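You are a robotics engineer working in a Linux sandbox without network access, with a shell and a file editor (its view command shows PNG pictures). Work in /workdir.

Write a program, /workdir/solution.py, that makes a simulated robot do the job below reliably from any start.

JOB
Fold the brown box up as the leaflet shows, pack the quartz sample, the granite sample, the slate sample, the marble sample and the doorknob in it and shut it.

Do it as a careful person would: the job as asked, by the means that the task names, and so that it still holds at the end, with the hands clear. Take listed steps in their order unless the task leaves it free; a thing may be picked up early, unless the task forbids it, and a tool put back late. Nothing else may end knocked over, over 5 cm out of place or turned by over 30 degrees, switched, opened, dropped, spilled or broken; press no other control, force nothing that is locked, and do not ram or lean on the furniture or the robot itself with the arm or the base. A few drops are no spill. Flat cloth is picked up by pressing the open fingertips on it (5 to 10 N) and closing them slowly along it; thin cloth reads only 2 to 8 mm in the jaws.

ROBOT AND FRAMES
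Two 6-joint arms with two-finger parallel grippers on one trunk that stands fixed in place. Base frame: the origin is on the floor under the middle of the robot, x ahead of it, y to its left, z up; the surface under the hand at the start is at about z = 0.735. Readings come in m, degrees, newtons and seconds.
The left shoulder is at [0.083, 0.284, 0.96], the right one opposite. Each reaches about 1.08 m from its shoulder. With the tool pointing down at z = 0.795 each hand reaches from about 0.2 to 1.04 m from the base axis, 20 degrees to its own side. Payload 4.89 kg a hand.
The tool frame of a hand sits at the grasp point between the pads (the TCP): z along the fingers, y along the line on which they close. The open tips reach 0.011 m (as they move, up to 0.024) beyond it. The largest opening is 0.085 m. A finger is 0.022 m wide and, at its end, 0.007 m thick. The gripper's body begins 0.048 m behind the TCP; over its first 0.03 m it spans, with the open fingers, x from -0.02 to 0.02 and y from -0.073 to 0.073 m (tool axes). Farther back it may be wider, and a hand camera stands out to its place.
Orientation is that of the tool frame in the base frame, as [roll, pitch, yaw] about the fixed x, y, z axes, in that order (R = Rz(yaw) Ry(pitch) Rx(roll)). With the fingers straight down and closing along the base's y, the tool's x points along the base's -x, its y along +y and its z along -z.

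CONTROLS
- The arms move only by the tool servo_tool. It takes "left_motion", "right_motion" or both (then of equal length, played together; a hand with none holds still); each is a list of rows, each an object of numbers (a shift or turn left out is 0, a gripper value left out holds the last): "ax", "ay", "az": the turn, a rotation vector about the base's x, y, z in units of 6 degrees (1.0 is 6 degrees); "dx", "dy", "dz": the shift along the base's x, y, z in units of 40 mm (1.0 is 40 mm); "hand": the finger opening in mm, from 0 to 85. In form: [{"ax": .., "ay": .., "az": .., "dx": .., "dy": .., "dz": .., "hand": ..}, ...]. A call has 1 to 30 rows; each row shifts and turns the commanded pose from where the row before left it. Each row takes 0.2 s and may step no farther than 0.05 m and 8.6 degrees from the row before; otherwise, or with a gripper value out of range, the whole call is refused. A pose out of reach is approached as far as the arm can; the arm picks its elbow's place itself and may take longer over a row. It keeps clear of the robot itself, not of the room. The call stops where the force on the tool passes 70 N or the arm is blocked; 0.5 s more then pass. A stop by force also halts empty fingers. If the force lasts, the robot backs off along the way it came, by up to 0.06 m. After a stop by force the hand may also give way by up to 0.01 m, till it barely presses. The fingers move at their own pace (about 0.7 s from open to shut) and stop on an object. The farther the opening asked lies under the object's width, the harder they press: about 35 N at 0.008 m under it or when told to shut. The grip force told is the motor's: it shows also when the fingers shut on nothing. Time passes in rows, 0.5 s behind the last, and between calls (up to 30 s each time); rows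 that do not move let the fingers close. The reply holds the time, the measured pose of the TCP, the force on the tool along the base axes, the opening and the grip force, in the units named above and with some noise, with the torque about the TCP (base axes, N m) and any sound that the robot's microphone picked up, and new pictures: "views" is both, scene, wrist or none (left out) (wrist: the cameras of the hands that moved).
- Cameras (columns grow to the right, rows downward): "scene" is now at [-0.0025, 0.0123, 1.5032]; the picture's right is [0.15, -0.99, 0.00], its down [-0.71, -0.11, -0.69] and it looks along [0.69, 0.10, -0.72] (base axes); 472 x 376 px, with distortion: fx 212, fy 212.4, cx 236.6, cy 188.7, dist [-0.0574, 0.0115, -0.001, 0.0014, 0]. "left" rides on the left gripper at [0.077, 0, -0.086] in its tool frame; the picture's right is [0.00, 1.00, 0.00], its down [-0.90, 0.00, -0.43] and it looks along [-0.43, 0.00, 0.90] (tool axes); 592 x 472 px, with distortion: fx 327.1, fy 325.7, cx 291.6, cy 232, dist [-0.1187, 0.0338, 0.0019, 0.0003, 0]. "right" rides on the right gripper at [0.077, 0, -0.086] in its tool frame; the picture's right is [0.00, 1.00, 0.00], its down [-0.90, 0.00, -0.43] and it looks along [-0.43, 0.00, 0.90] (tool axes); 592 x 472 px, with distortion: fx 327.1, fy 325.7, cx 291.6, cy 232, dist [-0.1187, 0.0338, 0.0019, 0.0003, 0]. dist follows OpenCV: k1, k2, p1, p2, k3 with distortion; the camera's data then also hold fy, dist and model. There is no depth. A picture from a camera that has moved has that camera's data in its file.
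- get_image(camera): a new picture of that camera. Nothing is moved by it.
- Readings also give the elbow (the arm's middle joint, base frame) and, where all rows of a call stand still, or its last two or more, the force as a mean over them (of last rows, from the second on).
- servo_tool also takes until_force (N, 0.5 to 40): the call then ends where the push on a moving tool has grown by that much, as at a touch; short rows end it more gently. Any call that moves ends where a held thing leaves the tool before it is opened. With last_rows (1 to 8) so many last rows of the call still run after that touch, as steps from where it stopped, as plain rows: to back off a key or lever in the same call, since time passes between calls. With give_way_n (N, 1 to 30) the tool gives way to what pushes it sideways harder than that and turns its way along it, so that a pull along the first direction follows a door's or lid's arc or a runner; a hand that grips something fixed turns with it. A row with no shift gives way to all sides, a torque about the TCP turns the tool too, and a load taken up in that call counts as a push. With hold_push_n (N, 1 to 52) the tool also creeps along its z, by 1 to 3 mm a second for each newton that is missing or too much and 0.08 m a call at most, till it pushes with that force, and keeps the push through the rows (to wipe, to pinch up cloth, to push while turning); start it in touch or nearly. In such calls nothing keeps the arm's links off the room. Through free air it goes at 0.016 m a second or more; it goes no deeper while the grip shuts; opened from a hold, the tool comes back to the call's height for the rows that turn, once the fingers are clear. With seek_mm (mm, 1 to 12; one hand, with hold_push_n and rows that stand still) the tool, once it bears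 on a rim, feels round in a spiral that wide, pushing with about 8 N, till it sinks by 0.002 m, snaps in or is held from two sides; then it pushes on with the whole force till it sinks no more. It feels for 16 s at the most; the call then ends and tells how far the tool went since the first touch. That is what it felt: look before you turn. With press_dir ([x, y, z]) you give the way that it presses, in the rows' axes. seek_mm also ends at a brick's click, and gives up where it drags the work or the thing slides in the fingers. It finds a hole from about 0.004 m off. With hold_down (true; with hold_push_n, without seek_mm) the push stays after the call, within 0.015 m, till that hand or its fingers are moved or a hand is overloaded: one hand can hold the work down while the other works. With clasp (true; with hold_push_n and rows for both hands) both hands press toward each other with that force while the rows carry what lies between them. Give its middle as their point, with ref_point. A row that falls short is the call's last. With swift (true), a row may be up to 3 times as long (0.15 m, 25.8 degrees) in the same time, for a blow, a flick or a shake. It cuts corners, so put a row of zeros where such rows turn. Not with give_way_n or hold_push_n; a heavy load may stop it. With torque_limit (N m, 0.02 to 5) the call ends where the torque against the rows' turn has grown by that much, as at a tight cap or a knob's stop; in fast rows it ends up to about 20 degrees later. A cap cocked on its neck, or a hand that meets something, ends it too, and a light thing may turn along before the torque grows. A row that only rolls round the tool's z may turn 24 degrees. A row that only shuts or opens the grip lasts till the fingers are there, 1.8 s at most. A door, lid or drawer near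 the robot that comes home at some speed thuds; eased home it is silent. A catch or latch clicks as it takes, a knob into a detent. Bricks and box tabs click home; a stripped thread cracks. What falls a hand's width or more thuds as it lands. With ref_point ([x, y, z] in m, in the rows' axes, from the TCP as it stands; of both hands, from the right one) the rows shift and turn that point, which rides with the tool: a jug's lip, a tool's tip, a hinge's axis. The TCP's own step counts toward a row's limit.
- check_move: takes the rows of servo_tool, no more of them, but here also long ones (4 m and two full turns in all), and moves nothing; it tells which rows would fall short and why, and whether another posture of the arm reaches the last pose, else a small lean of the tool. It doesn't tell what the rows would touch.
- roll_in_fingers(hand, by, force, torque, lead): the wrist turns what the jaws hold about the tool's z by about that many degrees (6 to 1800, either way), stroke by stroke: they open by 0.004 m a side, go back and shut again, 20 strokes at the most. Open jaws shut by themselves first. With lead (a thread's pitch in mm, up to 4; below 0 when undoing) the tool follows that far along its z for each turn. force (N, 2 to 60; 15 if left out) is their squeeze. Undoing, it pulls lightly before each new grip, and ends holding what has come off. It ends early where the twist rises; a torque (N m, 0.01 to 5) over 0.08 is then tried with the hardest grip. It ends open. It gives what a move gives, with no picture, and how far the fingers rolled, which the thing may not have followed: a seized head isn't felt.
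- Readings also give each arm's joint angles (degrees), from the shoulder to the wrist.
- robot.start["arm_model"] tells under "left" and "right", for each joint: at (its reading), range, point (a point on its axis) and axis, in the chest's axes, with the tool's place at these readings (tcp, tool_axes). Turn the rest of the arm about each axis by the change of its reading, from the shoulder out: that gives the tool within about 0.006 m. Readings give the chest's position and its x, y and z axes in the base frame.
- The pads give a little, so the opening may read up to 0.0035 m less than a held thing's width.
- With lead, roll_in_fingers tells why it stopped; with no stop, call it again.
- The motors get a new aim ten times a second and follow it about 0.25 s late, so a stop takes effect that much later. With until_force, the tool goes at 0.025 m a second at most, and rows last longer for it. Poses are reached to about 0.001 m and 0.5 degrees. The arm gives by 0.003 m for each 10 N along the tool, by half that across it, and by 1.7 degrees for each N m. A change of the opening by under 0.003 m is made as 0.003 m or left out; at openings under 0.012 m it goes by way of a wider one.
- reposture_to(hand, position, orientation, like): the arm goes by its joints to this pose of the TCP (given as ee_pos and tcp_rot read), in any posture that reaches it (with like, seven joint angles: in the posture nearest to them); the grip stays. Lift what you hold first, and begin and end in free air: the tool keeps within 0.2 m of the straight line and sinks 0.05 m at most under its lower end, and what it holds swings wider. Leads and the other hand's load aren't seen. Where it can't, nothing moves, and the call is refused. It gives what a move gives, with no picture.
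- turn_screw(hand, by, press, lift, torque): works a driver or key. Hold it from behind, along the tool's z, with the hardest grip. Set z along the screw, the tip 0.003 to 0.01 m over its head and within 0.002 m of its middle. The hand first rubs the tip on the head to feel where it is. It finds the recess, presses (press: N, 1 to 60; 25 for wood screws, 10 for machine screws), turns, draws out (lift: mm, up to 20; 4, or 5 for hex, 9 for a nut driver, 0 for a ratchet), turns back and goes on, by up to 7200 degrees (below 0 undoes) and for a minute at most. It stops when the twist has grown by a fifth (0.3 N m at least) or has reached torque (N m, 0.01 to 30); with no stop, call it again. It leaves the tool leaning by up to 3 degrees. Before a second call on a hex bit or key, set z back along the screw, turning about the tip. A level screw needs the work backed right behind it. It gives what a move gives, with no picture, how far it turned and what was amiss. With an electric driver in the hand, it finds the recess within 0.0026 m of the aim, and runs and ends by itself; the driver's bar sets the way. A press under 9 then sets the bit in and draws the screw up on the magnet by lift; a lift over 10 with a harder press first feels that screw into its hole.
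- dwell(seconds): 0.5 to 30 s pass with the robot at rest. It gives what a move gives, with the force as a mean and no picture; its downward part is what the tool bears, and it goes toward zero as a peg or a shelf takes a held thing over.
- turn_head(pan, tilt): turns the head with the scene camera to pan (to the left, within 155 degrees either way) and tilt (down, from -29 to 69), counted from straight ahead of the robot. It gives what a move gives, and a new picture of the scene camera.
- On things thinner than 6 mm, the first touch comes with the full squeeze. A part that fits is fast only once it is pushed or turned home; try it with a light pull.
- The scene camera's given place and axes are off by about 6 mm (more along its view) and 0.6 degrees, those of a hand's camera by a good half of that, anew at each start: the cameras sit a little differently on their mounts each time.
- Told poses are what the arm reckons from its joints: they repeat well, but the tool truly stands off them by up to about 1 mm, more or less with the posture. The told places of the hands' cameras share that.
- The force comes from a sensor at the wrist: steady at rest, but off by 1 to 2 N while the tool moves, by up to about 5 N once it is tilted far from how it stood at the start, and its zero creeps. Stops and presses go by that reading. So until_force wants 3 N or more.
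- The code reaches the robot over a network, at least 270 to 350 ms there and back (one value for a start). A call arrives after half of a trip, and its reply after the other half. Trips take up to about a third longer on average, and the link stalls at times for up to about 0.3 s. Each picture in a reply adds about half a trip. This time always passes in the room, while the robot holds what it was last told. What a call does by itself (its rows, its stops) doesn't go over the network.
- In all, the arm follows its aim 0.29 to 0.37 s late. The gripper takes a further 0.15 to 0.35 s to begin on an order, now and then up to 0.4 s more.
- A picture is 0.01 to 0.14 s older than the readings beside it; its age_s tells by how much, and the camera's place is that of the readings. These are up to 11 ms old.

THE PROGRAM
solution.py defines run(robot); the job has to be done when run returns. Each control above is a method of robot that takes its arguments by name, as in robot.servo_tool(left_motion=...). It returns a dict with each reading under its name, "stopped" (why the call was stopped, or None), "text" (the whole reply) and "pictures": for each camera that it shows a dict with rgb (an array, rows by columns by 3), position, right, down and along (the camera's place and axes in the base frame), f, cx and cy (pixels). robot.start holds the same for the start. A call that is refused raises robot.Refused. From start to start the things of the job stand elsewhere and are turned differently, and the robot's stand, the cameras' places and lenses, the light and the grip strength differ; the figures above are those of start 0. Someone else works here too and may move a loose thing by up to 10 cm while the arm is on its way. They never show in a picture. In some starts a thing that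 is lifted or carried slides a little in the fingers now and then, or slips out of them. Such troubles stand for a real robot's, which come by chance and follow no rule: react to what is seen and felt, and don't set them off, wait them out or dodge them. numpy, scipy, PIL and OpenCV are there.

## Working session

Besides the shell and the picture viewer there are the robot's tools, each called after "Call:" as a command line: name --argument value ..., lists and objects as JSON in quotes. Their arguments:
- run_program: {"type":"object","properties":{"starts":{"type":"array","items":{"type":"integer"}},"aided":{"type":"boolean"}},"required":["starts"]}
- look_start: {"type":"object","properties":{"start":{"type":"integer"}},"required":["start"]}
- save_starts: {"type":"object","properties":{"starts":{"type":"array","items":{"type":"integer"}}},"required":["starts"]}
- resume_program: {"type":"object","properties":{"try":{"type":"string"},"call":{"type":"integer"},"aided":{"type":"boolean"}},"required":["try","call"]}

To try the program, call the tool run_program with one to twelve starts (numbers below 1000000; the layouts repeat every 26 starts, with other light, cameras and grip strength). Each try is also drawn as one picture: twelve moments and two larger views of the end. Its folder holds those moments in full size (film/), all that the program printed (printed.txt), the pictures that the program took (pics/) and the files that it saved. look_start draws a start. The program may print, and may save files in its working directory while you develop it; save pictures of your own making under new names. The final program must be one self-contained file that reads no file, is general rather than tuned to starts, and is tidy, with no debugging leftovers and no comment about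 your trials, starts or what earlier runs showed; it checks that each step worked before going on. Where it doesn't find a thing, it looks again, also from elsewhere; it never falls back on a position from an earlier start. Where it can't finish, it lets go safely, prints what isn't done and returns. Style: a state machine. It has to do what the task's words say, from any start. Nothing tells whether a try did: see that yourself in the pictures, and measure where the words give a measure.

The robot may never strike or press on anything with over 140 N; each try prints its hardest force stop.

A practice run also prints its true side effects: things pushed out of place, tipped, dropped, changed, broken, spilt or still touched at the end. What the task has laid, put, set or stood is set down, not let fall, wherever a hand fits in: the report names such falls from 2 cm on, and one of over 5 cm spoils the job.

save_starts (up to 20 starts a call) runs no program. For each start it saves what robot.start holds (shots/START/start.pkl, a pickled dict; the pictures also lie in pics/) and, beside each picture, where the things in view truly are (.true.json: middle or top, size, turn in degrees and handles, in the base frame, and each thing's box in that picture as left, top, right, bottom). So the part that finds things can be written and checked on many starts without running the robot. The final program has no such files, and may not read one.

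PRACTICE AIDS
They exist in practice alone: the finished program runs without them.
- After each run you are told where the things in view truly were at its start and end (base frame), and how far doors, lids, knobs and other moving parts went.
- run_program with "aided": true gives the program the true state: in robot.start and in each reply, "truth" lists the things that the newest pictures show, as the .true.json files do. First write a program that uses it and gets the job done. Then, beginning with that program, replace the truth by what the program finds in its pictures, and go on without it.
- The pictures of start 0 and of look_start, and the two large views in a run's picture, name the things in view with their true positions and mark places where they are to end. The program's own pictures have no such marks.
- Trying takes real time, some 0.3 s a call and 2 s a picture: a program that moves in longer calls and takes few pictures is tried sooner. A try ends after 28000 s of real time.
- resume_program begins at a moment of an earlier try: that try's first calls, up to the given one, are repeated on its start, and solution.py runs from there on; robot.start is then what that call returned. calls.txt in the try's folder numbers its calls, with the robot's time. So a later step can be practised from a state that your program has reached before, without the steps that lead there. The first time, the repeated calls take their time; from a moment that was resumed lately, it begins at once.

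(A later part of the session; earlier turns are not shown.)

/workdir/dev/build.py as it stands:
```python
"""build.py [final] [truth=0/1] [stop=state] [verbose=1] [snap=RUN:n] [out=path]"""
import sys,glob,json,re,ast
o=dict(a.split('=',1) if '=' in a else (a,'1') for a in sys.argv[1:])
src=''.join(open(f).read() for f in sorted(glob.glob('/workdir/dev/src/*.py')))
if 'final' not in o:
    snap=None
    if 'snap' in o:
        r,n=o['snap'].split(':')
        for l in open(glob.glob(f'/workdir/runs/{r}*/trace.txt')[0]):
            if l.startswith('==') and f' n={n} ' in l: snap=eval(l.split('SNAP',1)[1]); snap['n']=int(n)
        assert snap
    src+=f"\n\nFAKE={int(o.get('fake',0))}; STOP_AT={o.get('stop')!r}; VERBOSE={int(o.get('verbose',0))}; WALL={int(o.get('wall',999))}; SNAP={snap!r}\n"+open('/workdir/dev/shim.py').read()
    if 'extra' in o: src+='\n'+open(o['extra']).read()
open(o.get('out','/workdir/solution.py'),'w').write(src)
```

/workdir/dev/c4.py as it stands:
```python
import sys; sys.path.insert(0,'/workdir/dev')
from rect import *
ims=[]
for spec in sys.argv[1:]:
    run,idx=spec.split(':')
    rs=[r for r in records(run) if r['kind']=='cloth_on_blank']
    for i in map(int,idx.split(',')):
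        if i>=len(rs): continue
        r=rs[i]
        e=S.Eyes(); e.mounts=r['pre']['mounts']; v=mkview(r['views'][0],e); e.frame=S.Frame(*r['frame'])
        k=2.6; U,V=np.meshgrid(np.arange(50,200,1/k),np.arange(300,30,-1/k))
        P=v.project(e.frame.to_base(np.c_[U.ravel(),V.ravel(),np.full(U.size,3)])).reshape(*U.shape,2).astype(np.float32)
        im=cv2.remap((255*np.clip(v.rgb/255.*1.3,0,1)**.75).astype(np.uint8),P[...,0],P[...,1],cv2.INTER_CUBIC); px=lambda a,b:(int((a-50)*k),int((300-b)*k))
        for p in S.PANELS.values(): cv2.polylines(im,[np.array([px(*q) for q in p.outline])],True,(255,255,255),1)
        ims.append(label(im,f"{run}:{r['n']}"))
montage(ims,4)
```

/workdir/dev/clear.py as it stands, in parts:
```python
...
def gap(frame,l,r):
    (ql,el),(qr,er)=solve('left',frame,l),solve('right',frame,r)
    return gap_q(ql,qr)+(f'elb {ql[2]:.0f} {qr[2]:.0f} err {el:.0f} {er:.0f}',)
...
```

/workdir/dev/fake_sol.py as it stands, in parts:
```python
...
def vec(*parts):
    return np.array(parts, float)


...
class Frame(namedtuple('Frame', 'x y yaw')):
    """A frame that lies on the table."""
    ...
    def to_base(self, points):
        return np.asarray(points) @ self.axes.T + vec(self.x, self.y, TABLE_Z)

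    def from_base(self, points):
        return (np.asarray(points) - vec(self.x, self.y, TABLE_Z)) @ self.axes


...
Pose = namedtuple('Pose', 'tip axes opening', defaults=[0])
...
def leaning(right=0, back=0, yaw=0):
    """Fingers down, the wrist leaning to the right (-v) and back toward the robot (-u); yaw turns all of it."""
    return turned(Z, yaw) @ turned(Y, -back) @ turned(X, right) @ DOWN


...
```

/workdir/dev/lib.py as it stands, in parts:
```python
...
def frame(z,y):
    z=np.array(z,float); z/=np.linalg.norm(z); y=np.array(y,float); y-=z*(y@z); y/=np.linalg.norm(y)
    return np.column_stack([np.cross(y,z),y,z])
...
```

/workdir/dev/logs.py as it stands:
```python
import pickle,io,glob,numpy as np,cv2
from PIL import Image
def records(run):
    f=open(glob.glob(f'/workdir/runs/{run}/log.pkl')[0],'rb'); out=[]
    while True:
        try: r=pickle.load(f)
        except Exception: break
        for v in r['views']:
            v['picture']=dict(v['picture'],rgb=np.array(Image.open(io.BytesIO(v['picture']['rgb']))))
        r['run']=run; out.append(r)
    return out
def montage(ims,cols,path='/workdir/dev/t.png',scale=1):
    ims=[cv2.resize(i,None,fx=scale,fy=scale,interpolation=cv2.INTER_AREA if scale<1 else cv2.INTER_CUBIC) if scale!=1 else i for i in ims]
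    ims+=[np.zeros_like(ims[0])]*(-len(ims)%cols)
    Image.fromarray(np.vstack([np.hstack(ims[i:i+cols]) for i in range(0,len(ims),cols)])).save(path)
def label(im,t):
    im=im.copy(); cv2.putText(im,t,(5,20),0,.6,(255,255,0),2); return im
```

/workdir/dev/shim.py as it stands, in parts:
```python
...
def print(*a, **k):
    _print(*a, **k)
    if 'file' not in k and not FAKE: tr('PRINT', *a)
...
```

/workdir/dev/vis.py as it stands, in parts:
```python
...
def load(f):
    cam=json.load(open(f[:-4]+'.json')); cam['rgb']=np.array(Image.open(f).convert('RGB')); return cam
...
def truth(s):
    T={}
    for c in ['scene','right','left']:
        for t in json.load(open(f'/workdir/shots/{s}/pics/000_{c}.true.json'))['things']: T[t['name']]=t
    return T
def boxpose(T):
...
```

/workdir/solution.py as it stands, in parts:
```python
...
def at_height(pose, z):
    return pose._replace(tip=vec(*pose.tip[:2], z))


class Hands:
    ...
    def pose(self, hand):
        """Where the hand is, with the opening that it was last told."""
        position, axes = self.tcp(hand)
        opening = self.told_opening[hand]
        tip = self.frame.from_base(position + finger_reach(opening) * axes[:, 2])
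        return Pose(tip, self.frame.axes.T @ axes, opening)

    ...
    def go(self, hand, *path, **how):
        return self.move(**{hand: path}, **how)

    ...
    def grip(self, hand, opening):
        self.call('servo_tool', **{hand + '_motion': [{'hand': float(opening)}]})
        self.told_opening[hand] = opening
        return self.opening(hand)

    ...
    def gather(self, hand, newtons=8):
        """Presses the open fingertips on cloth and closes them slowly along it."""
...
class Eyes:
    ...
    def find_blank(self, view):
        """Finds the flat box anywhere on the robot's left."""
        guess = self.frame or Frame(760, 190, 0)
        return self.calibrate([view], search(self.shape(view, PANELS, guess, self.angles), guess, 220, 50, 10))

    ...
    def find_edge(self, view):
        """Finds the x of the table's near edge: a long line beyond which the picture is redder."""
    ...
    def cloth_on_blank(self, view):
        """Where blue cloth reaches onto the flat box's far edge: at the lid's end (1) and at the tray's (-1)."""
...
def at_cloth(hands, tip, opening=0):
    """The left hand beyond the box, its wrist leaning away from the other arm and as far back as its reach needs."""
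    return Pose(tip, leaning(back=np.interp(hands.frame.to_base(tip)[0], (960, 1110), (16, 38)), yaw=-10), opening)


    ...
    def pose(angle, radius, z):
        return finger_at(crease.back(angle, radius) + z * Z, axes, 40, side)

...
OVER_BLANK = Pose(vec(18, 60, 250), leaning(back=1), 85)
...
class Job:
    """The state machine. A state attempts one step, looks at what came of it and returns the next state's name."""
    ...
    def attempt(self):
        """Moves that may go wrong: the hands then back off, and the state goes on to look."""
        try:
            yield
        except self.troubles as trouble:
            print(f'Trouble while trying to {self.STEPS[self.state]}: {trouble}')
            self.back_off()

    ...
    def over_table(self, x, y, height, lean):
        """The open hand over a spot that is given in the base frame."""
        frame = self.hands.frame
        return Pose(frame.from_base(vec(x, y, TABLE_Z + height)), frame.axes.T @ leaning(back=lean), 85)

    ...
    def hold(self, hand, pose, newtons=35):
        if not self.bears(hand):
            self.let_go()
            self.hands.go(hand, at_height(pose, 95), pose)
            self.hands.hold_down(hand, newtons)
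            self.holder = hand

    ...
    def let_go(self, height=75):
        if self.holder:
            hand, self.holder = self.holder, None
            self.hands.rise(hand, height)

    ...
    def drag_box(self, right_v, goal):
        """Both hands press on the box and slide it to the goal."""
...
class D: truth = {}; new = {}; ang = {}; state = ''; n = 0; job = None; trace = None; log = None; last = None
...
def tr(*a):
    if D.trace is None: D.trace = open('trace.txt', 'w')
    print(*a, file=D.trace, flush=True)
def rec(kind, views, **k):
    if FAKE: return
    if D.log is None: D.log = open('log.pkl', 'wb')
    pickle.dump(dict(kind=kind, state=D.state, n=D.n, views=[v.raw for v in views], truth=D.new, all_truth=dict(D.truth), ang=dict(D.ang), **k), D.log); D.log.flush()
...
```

View /workdir/dev/t.png

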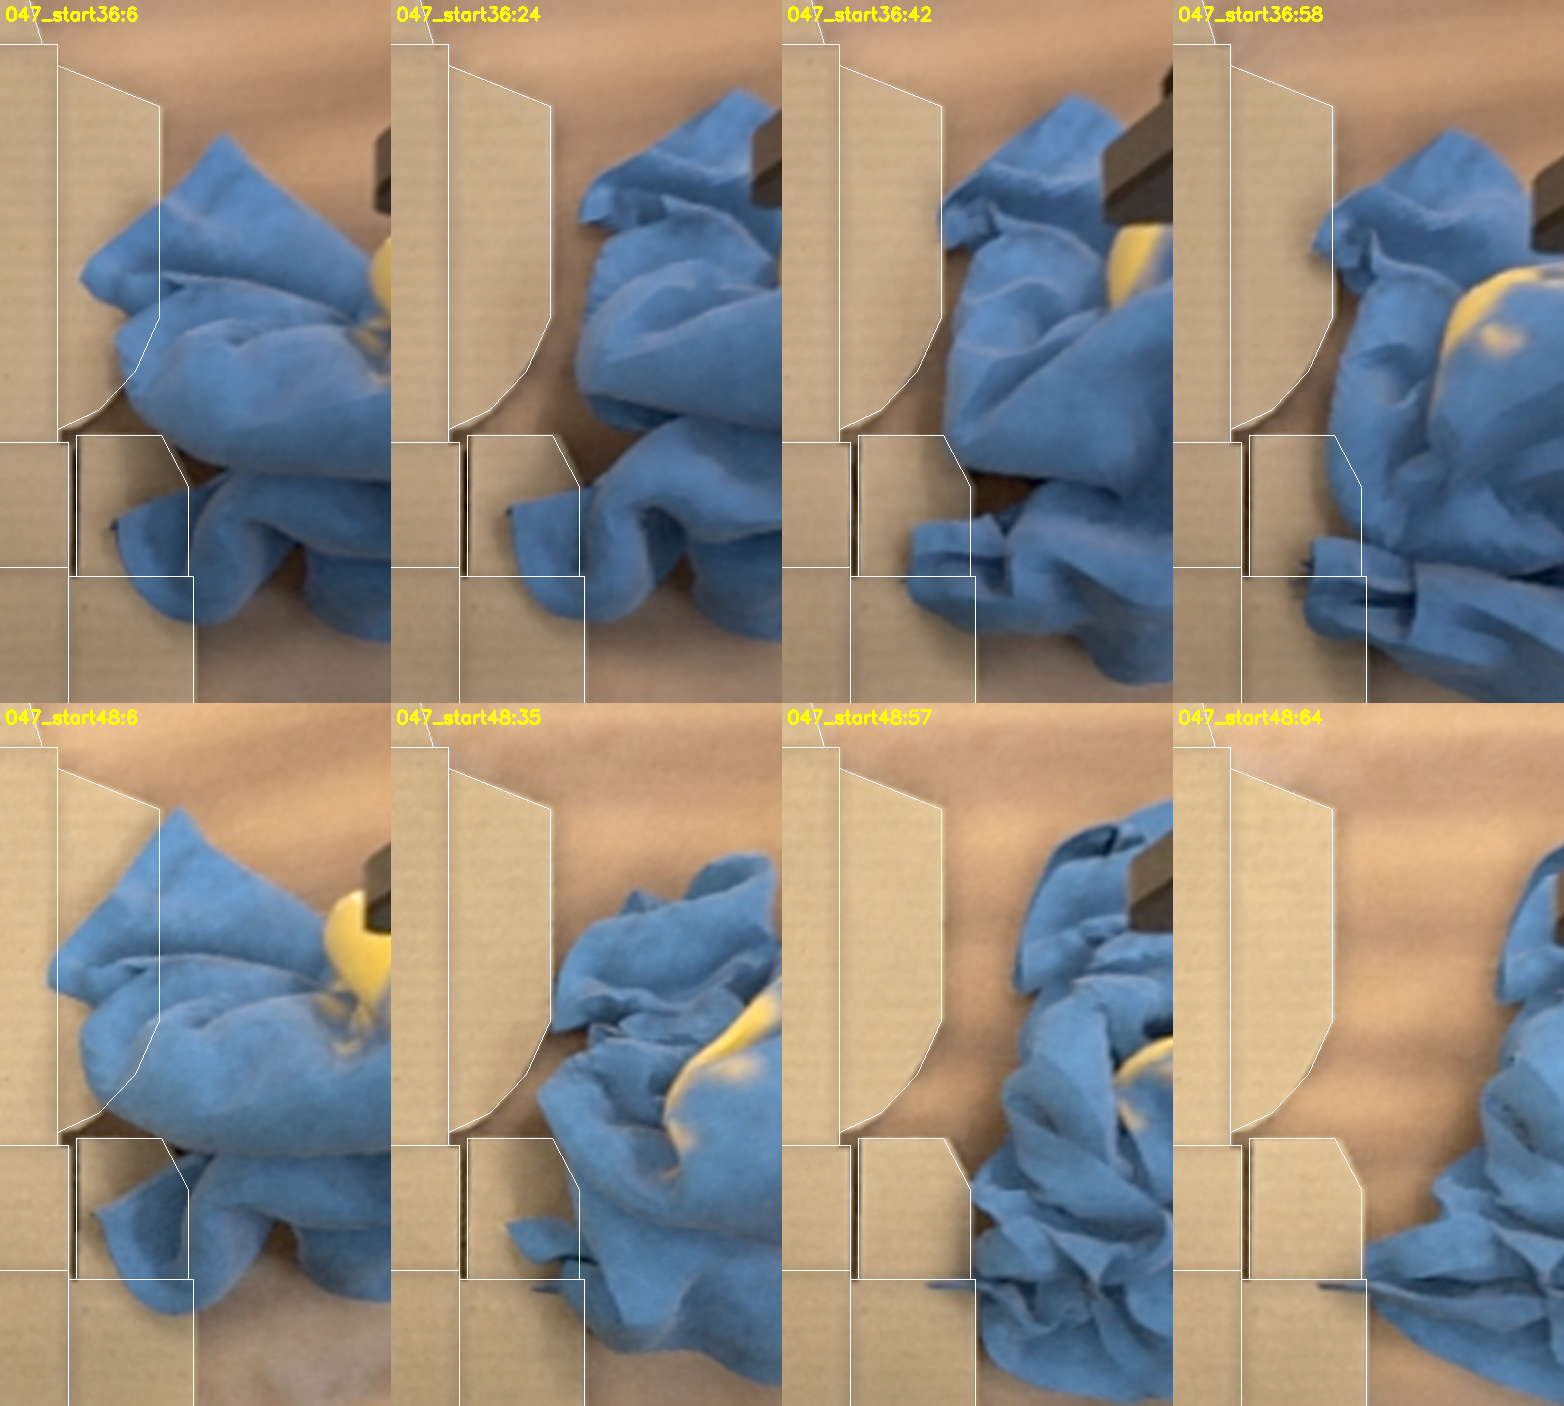

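```bash
cd /workdir; cat dev/x1.py | head -50; cat dev/pics.py; cat dev/fake.py | head -60; python3 - <<'E'
import pickle
for k in (10,22,24,48,50,76):
    s=pickle.load(open(f'/workdir/shots/{k}/start.pkl','rb')); print(k,s['left_ee_pos'],s['right_ee_pos'])
E
```

```text
def tee():
    return [(1000 * np.array(v['centre'])).round() for k, v in D.new.items() if 'shirt' in k]
PLAN = {0.2259: ((92, 250, 56), (-100, 105), 33), 0.2992: ((92, 250, 56), (-35, 0), 66), 0.2867: ((122, 240, 75), (-35, 0), 62),
        0.3205: ((94, 210, 56), (-45, -10), 64), 0.3288: ((122, 200, 75), (-100, 105), 30), 0.2321: ((122, 218, 75), (-100, 105), 32)}
def free_blank(self):
    D.state='free_blank'; hands=self.hands
    (pu,pv,w),hold,way=PLAN[round(hands.robot.start['left_ee_pos'][1],4)]
    tr('PLAN',pu,pv,w,hold,way)
    def snap(p=None,h='left'):
        v=self.view(h,p); rec('pic',[v],frame=tuple(hands.frame)); tr('TEE', tee())
    look=Pose(vec(110,170,150),leaning(yaw=-90),85)
    snap(look)
    yaw=hands.frame.yaw
    h=Pose(vec(*hold,9),leaning(back=32,yaw=42-yaw))
    p=Pose(vec(pu,pv,90),leaning(back=15,yaw=-yaw-10),w)
    with self.attempt():
        hands.go('left',p)
        hands.go('right',at_height(h,95),h); hands.hold_down('right',52); self.holder='right'
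        hands.go('left', at_height(p, 3), touch=5)
        hands.hold_down('left',8)
        hands.call('servo_tool',left_motion=[{'hand':float(x)} for x in list(range(w-6,12,-6))+[0,0,0,0]],hold_push_n=8,press_dir=[0,0,-1])
        hands.told_opening['left']=0; hands.bear('left')
        p=shifted(hands.pose('left'),z=3); peak=0; low=0
        for k in range(1,17):
            ok=hands.go('left',shifted(p,u=9*k*cos(way),v=9*k*sin(way),z=min(k*1.5,8)),step=3,rest=2,carrying=True)
            f=np.linalg.norm(hands.force('left')[:2]); peak=max(peak,f); tr('   R',hands.pose('right').tip.round(1),hands.force('right').round(1))
            if k%3==0: snap()
            low+=f<3.5 and (peak>6 or k>5)
            if not ok or f>50 or low>=2: break
        hands.go('left',shifted(p,u=max(9*k*cos(way),45),v=3*k*sin(way),z=15),step=10,rest=2)
        hands.grip('left',50)
        hands.rise('left',110)
    snap(look)
    for k in range(2):
        with self.attempt():
            self.let_go(); v=self.view('left',OVER_BLANK)
            if self.eyes.find_blank(v): hands.frame=self.eyes.frame
            self.drag_box(-105, Frame(*hands.frame.to_base(-35 * X)[:2], hands.frame.yaw))
        snap(look)
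    raise Stop
Job.free_blank=free_blank
import sys; sys.path.insert(0,'/workdir/dev')
from logs import *
ims=[]; cols=max(len([r for r in records(run) if r['kind']=='pic']) for run in sys.argv[1:]); cols=min(cols,5)
for run in sys.argv[1:]:
    row=[label((255*(r['views'][0]['picture']['rgb']/255.)**.8).astype(np.uint8),f"{run[9:]}:{r['n']}") for r in records(run) if r['kind']=='pic']
    ims+=row+[row[0]*0]*(-len(row)%cols)
montage(ims,cols,scale=min(1,1550/592/cols))
"""kinematic stand-in: runs the dev build with nominal outcomes, checks reach of every row"""
import sys,json,pickle,subprocess,numpy as np
sys.path.insert(0,'/workdir/dev'); import kin,vis
from scipy.spatial.transform import Rotation as Rot
if 'NB' not in __import__('os').environ: subprocess.run('python3 /workdir/dev/build.py fake=1 out=/workdir/dev/fake_sol.py',shell=True)
import fake_sol as S
class Refused(Exception): pass
class Fake:
    Refused=Refused
    def __init__(s,k):
        s.st=pickle.load(open(f'/workdir/shots/{k}/start.pkl','rb')); s.T=vis.truth(k); s.t=0; s.bad={}; s.calls=0; s.pics=0; s.margin={}
        s.p={h:np.array(s.st[h+'_ee_pos']) for h in S.HANDS}; s.R={h:Rot.from_euler('xyz',s.st[h+'_tcp_rot'],degrees=True).as_matrix() for h in S.HANDS}
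        s.w={h:85. for h in S.HANDS}; s.q={h:np.array(s.st[h+'_joint angles'])[kin.IDX] for h in S.HANDS}; s.f={h:np.zeros(3) for h in S.HANDS}
        s.start=s.rep(); s.start['truth']=list(s.T.values())
    def rep(s):
        r=dict(stopped=None,text='heard: click, click',clock=s.t,pictures={'left':None,'right':None})
        for h in S.HANDS:
            w=s.w[h]
            if S.D.state=='roll_front' and w==0: w=9.2
            g=S.D.state=='pack' and w==12
            if g: w=36
            r.update({h+'_ee_pos':s.p[h].tolist(),h+'_tcp_rot':Rot.from_matrix(s.R[h]).as_euler('xyz',degrees=True).tolist(),h+'_opening':w/1000,h+'_gripper_force':35*g,h+'_ft_force':s.f[h].tolist()})
        return r
    def servo_tool(s,**k):
        s.calls+=1
        for h in S.HANDS:
            rows=k.get(h+'_motion')
            if not rows: continue
            assert len(rows)<=30
            s.f[h]=np.array([0,0,35.]) if k.get('hold_down') else np.zeros(3)
            for i,r in enumerate(rows):
                d=np.array([r.get(a,0) for a in ('dx','dy','dz')])*.04; a=np.array([r.get(a,0) for a in ('ax','ay','az')])*6
                assert np.linalg.norm(d)<=.05 and np.linalg.norm(a)<=8.6
                s.p[h]=s.p[h]+d; s.R[h]=Rot.from_rotvec(a,degrees=True).as_matrix()@s.R[h]; s.w[h]=r.get('hand',s.w[h])
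                if (i%3==2 or i==len(rows)-1) and (d.any() or a.any()) or i==len(rows)-1:
                    q,e=kin.ik(h,s.p[h],s.R[h],s.q[h]); s.q[h]=q; key=(S.D.state,h[0])
                    if e>1: s.bad[key]=max(s.bad.get(key,0),round(e))
                    elif q[2]<14: s.margin[key]=min(s.margin.get(key,99),round(q[2]))
                    if q[2]<10: s.q[h]=np.r_[q[:2],15,q[3:]]
        s.t+=len(k.get('left_motion') or k['right_motion'])*.2+.85
        return s.rep()
    def dwell(s,seconds): s.t+=seconds+.35; return s.rep()
    def get_image(s,camera): s.t+=.5; s.pics+=1; return s.rep()
NOM={'fold_far_side':{'far side':89},'fold_near_side':{'near side':93,'near front ear':-30,'far front ear':-30},'fold_front_ears':{'near side':82,'far side':84},
 'square_sides':{'near side':90,'far side':90},'shift_box':{'near back ear':-28,'far back ear':-28},'fold_flap':{'flap':68},'free_lid':{'back wall':31}}
ED=json.load(open('/workdir/dev/edges.json'))
def one(k):
    r=Fake(k); E=S.RealEyes; S.D.truth={}
    c,yaw=vis.boxpose({n:t for n,t in r.T.items() if 'centre' in t})
    def fb(self,v):
        self.frame=S.Frame(c[0]*1000,c[1]*1000,np.degrees(yaw)) if S.D.state=='survey' else S.D.job.hands.frame; return True
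    def track(self,v,names,panels,cases,least): self.angles.update(cases[0]); self.angles.update(NOM.get(S.D.state,{})); return True
    def fe(self,v): self.edge=ED[k][2]; return True
    def th(n): return S.Thing(S.UPRIGHT[n=='doorknob'],S.Frame(*(np.array(r.T[n]['centre'][:2])*1000),r.T[n]['yaw']+90*(r.T[n]['size'][0]<r.T[n]['size'][1])),8,1,np.array(S.THINGS[n][1]))
    E.find_blank=fb; E.track=track; E.calibrate=lambda s,v,f:True; E.find_edge=fe; E.closer=lambda s,v,t:t
    E.things=lambda s,v:[th(n) for n in S.THINGS]
    E.cloth_on_blank=lambda s,v: [[S.Snag(1,40,S.vec(66,200,0),S.vec(102,220,0))],[S.Snag(1,40,S.vec(92,200,0),S.vec(128,220,0))],[S.Snag(-1,40,S.vec(112,95,0),S.vec(148,90,0))],[]][min(S.D.job.visits['free_blank'],3)] if k in (5,6,10,17,22,24) else []
    E.contents=lambda s,v:[S.Thing(S.UPRIGHT[n=='doorknob'],S.Frame(*s.frame.to_base(S.vec(*S.PLACES[n],0))[:2],0),1.5,1,0) for n in list(S.THINGS)[:S.D.job.visits['pack']-1]]
    op=S.peel; S.peel=lambda *a,**k:op(*a,**k) or True
    S.run(r); S.peel=op
10 [0.5825, 0.2635, 1.0096] [0.5231, -0.2016, 1.0018]
22 [0.6328, 0.3205, 0.9816] [0.6219, -0.3059, 1.0256]
24 [0.5128, 0.2259, 1.0288] [0.6669, -0.3279, 0.9763]
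48 [0.6344, 0.3288, 1.0533] [0.5531, -0.2175, 0.9749]
50 [0.6314, 0.2992, 1.0159] [0.5577, -0.2068, 0.9931]
76 [0.6322, 0.2867, 1.06] [0.6923, -0.3895, 0.9685]
```

Call:
save_starts --starts '[62,88,114,100,126,152,102,128]'

```text
shots/62: start.pkl, pics/000_scene.true.json, pics/000_right.true.json, pics/000_left.true.json
shots/88: start.pkl, pics/000_scene.true.json, pics/000_right.true.json, pics/000_left.true.json
shots/114: start.pkl, pics/000_scene.true.json, pics/000_right.true.json, pics/000_left.true.json
shots/100: start.pkl, pics/000_scene.true.json, pics/000_right.true.json, pics/000_left.true.json
shots/126: start.pkl, pics/000_scene.true.json, pics/000_right.true.json, pics/000_left.true.json
shots/152: start.pkl, pics/000_scene.true.json, pics/000_right.true.json, pics/000_left.true.json
shots/102: start.pkl, pics/000_scene.true.json, pics/000_right.true.json, pics/000_left.true.json
shots/128: start.pkl, pics/000_scene.true.json, pics/000_right.true.json, pics/000_left.true.json
```

```bash
cd /workdir; python3 dev/build.py fake=1 out=dev/fake_sol.py; python3 - <<'E'
import sys; sys.path.insert(0,'/workdir/dev')
import pickle,json,vis,numpy as np
from clear import *
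for k in (62,88,114,100,126,152,102,128):
    s=pickle.load(open(f'/workdir/shots/{k}/start.pkl','rb')); print(k,s['left_ee_pos'][1],end='; ')
print()
for k in (10,22,24):
    T=vis.truth(k); c,yaw=vis.boxpose({n:t for n,t in T.items() if 'centre' in t}); F=Frame(c[0]*1000,c[1]*1000,np.degrees(yaw)); print(k,np.round(F,1))
    for n,t in T.items():
        if 'brown' not in n and 'sample' not in n and 'knob' not in n and 'centre' in t: print('   ',n,F.from_base(1000*np.array(t['centre'])).round(),t.get('size'),t.get('yaw'))
    r=Pose(vec(-25,-8,9),leaning(back=36,yaw=65))
    for u,v,z in ((130,85,60),(140,50,60),(160,35,50),(150,120,65),(190,85,70),(205,85,50),(185,150,45),(75,200,70),(60,245,75),(170,245,60)):
        tip=vec(u,v,z); print('     ',(u,v,z),gap(F,Pose(tip,leaning(back=np.interp(F.to_base(tip)[0], (960, 1110), (16, 38)), yaw=-10)),r))
E
```

```text
62 0.2237; 88 0.3817; 114 0.2232; 100 0.3029; 126 0.2248; 152 0.2302; 102 0.1408; 128 0.2555; 
10 [869.  236.   -5.4]
    blue swatch board [   9. -293.    4.] [0.12, 0.23, 0.008] -90.0
      (130, 85, 60) (122, 'cam', 'grip', 'elb 47 35 err 0 0')
      (140, 50, 60) (95, 'cam', 'grip', 'elb 44 35 err 0 0')
      (160, 35, 50) (89, 'cam', 'grip', 'elb 40 35 err 0 0')
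      (150, 120, 65) (160, 'cam', 'grip', 'elb 44 35 err 0 0')
      (190, 85, 70) (130, 'w2', 'grip', 'elb 35 35 err 0 0')
      (205, 85, 50) (116, 'w2', 'grip', 'elb 31 35 err 0 0')
      (185, 150, 45) (165, 'w2', 'grip', 'elb 37 35 err 0 0')
      (75, 200, 70) (206, 'grip', 'grip', 'elb 54 35 err 0 0')
      (60, 245, 75) (245, 'grip', 'grip', 'elb 56 35 err 0 0')
      (170, 245, 60) (248, 'w2', 'grip', 'elb 37 35 err 0 0')
22 [815.  239.  -11.3]
      (130, 85, 60) (128, 'cam', 'grip', 'elb 53 51 err 0 0')
      (140, 50, 60) (103, 'cam', 'grip', 'elb 51 51 err 0 0')
      (160, 35, 50) (98, 'cam', 'grip', 'elb 48 51 err 0 0')
      (150, 120, 65) (163, 'w2', 'grip', 'elb 50 51 err 0 0')
      (190, 85, 70) (138, 'w2', 'grip', 'elb 43 51 err 0 0')
      (205, 85, 50) (125, 'w2', 'grip', 'elb 41 51 err 0 0')
      (185, 150, 45) (168, 'w2', 'grip', 'elb 44 51 err 0 0')
      (75, 200, 70) (206, 'grip', 'grip', 'elb 63 51 err 0 0')
      (60, 245, 75) (245, 'grip', 'grip', 'elb 64 51 err 0 0')
      (170, 245, 60) (246, 'w2', 'grip', 'elb 43 51 err 0 0')
24 [698.  205.  -30.6]
    blue swatch board [ 188. -273.    4.] [0.12, 0.23, 0.008] -82.0
      (130, 85, 60) (122, 'w2', 'w2', 'elb 75 78 err 0 0')
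      (140, 50, 60) (96, 'w2', 'w2', 'elb 75 78 err 0 0')
      (160, 35, 50) (90, 'w2', 'w2', 'elb 72 78 err 0 0')
      (150, 120, 65) (155, 'w2', 'grip', 'elb 67 78 err 0 0')
      (190, 85, 70) (147, 'w2', 'w3', 'elb 60 78 err 0 0')
      (205, 85, 50) (142, 'w2', 'grip', 'elb 56 78 err 0 0')
      (185, 150, 45) (174, 'w2', 'grip', 'elb 56 78 err 0 0')
      (75, 200, 70) (206, 'grip', 'grip', 'elb 76 78 err 0 0')
      (60, 245, 75) (245, 'grip', 'grip', 'elb 74 78 err 0 0')
      (170, 245, 60) (194, 'up', 'w3', 'elb 49 78 err 0 0')
```

```bash
cd /workdir; cat > dev/x5.py <<'E'
def tee():
    return [(1000 * np.array(v['centre'])).round() for k, v in D.new.items() if 'shirt' in k]
KEY = {0.2237: 'zig', 0.3817: 'seam', 0.2232: 'hem', 0.3029: 'zig', 0.2248: 'seam', 0.2302: 'hem', 0.1408: 'back', 0.2555: 'along'}
def survey(self):
    D.state = 'survey'
    for spot in (None, (700, 220), (620, 120)):
        view = self.view('left', spot and self.over_table(*spot, 330, lean=3))
        if self.eyes.find_blank(view) and self.eyes.find_edge(view): break
    self.hands.frame = self.eyes.frame; self.goal_y = self.eyes.frame.y
    return 'place_blank'
Job.survey = survey
def free_blank(self):
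    D.state = 'free_blank'; hands = self.hands
    plan = KEY[round(hands.robot.start['left_ee_pos'][1], 4)]; tr('PLAN', plan)
    def snap(h): rec('pic', [self.view(h)], frame=tuple(hands.frame))
    def overview():
        v = self.view('left', OVER_BLANK)
        if self.eyes.find_blank(v): hands.frame = self.eyes.frame
        return self.eyes.cloth_on_blank(v)
    def draw(handle, opening, corners, back, most=15):
        above = at_cloth(hands, handle, opening)
        hands.go('left', at_height(above, 110))
        self.hold('right', Pose(vec(-25, -8, 9), leaning(back=36, yaw=65)), newtons=45)
        hands.go('left', at_height(above, 50), rest=2); unloaded = hands.force('left')
        hands.go('left', at_height(above, 3), touch=5); hands.gather('left')
        tip, force = hands.pose('left').tip, 0
        for corner in corners:
            first = True
            while (way := np.linalg.norm(corner - tip)) > 1:
                tip = tip + (corner - tip) * min(1, (18 if force < 0.35 * most else 9) / way)
                hands.go('left', at_cloth(hands, tip), step=6, rest=1)
                last, force = force, np.linalg.norm(hands.force('left') - unloaded)
                if force > most and force > last - 1: break
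            snap('right')
        hands.go('left', at_cloth(hands, back), step=10); hands.grip('left', 60)
        hands.go('left', at_height(hands.pose('left'), 110), step=20)
        self.let_go()
    snags = {s.end: s for s in self.snags}
    with self.attempt():
        if plan in ('zig', 'seam', 'hem'):
            h = snags[-1].handle; u = h[0]
            if plan == 'zig': draw(vec(u + 8, h[1], 0), 62, [vec(u + 8, 88, 55), vec(u + 15, 55, 62), vec(u + 25, 125, 65), vec(u + 35, 55, 62), vec(u + 50, 120, 62), vec(u + 75, 90, 60)], vec(u + 35, 90, 20))
            if plan == 'seam': draw(vec(u + 8, 112, 0), 44, [vec(u + 20, 140, 45), vec(u + 45, 160, 55), vec(u + 75, 120, 55)], vec(u + 35, 110, 20))
            if plan == 'hem': draw(vec(u + 8, 68, 0), 44, [vec(u + 15, 48, 45), vec(u + 32, 42, 62), vec(u + 50, 100, 62), vec(u + 75, 100, 60)], vec(u + 35, 75, 20))
            snags = {s.end: s for s in overview()}
        s = snags[1]; t = s.tip
        if plan in ('along', 'seam'): draw(s.handle, 62, [vec(t[0] + 10, t[1] + 45, 55), vec(t[0] + 10, t[1] + 60, 75), vec(t[0] + 70, t[1] + 45, 65), vec(t[0] + 110, t[1] + 25, 45)], s.handle + vec(s.depth, 5, 20))
        else: draw(s.handle, 62, [vec(t[0] + 10, t[1] + 5, 55), vec(t[0] - 10, t[1] + 5, 75), vec(t[0] + 50, t[1] + 10, 75), vec(t[0] + 110, t[1] + 15, 45)], s.handle + vec(s.depth, 5, 20))
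    overview()
    with self.attempt(): self.drag_box(-105, Frame(*hands.frame.to_base(-30 * X)[:2], hands.frame.yaw))
    overview()
    raise Stop
Job.free_blank = free_blank
E
python3 dev/build.py wall=35 extra=dev/x5.py && python3 -c "import ast;ast.parse(open('/workdir/solution.py').read())"
```

```text
(no output)
```

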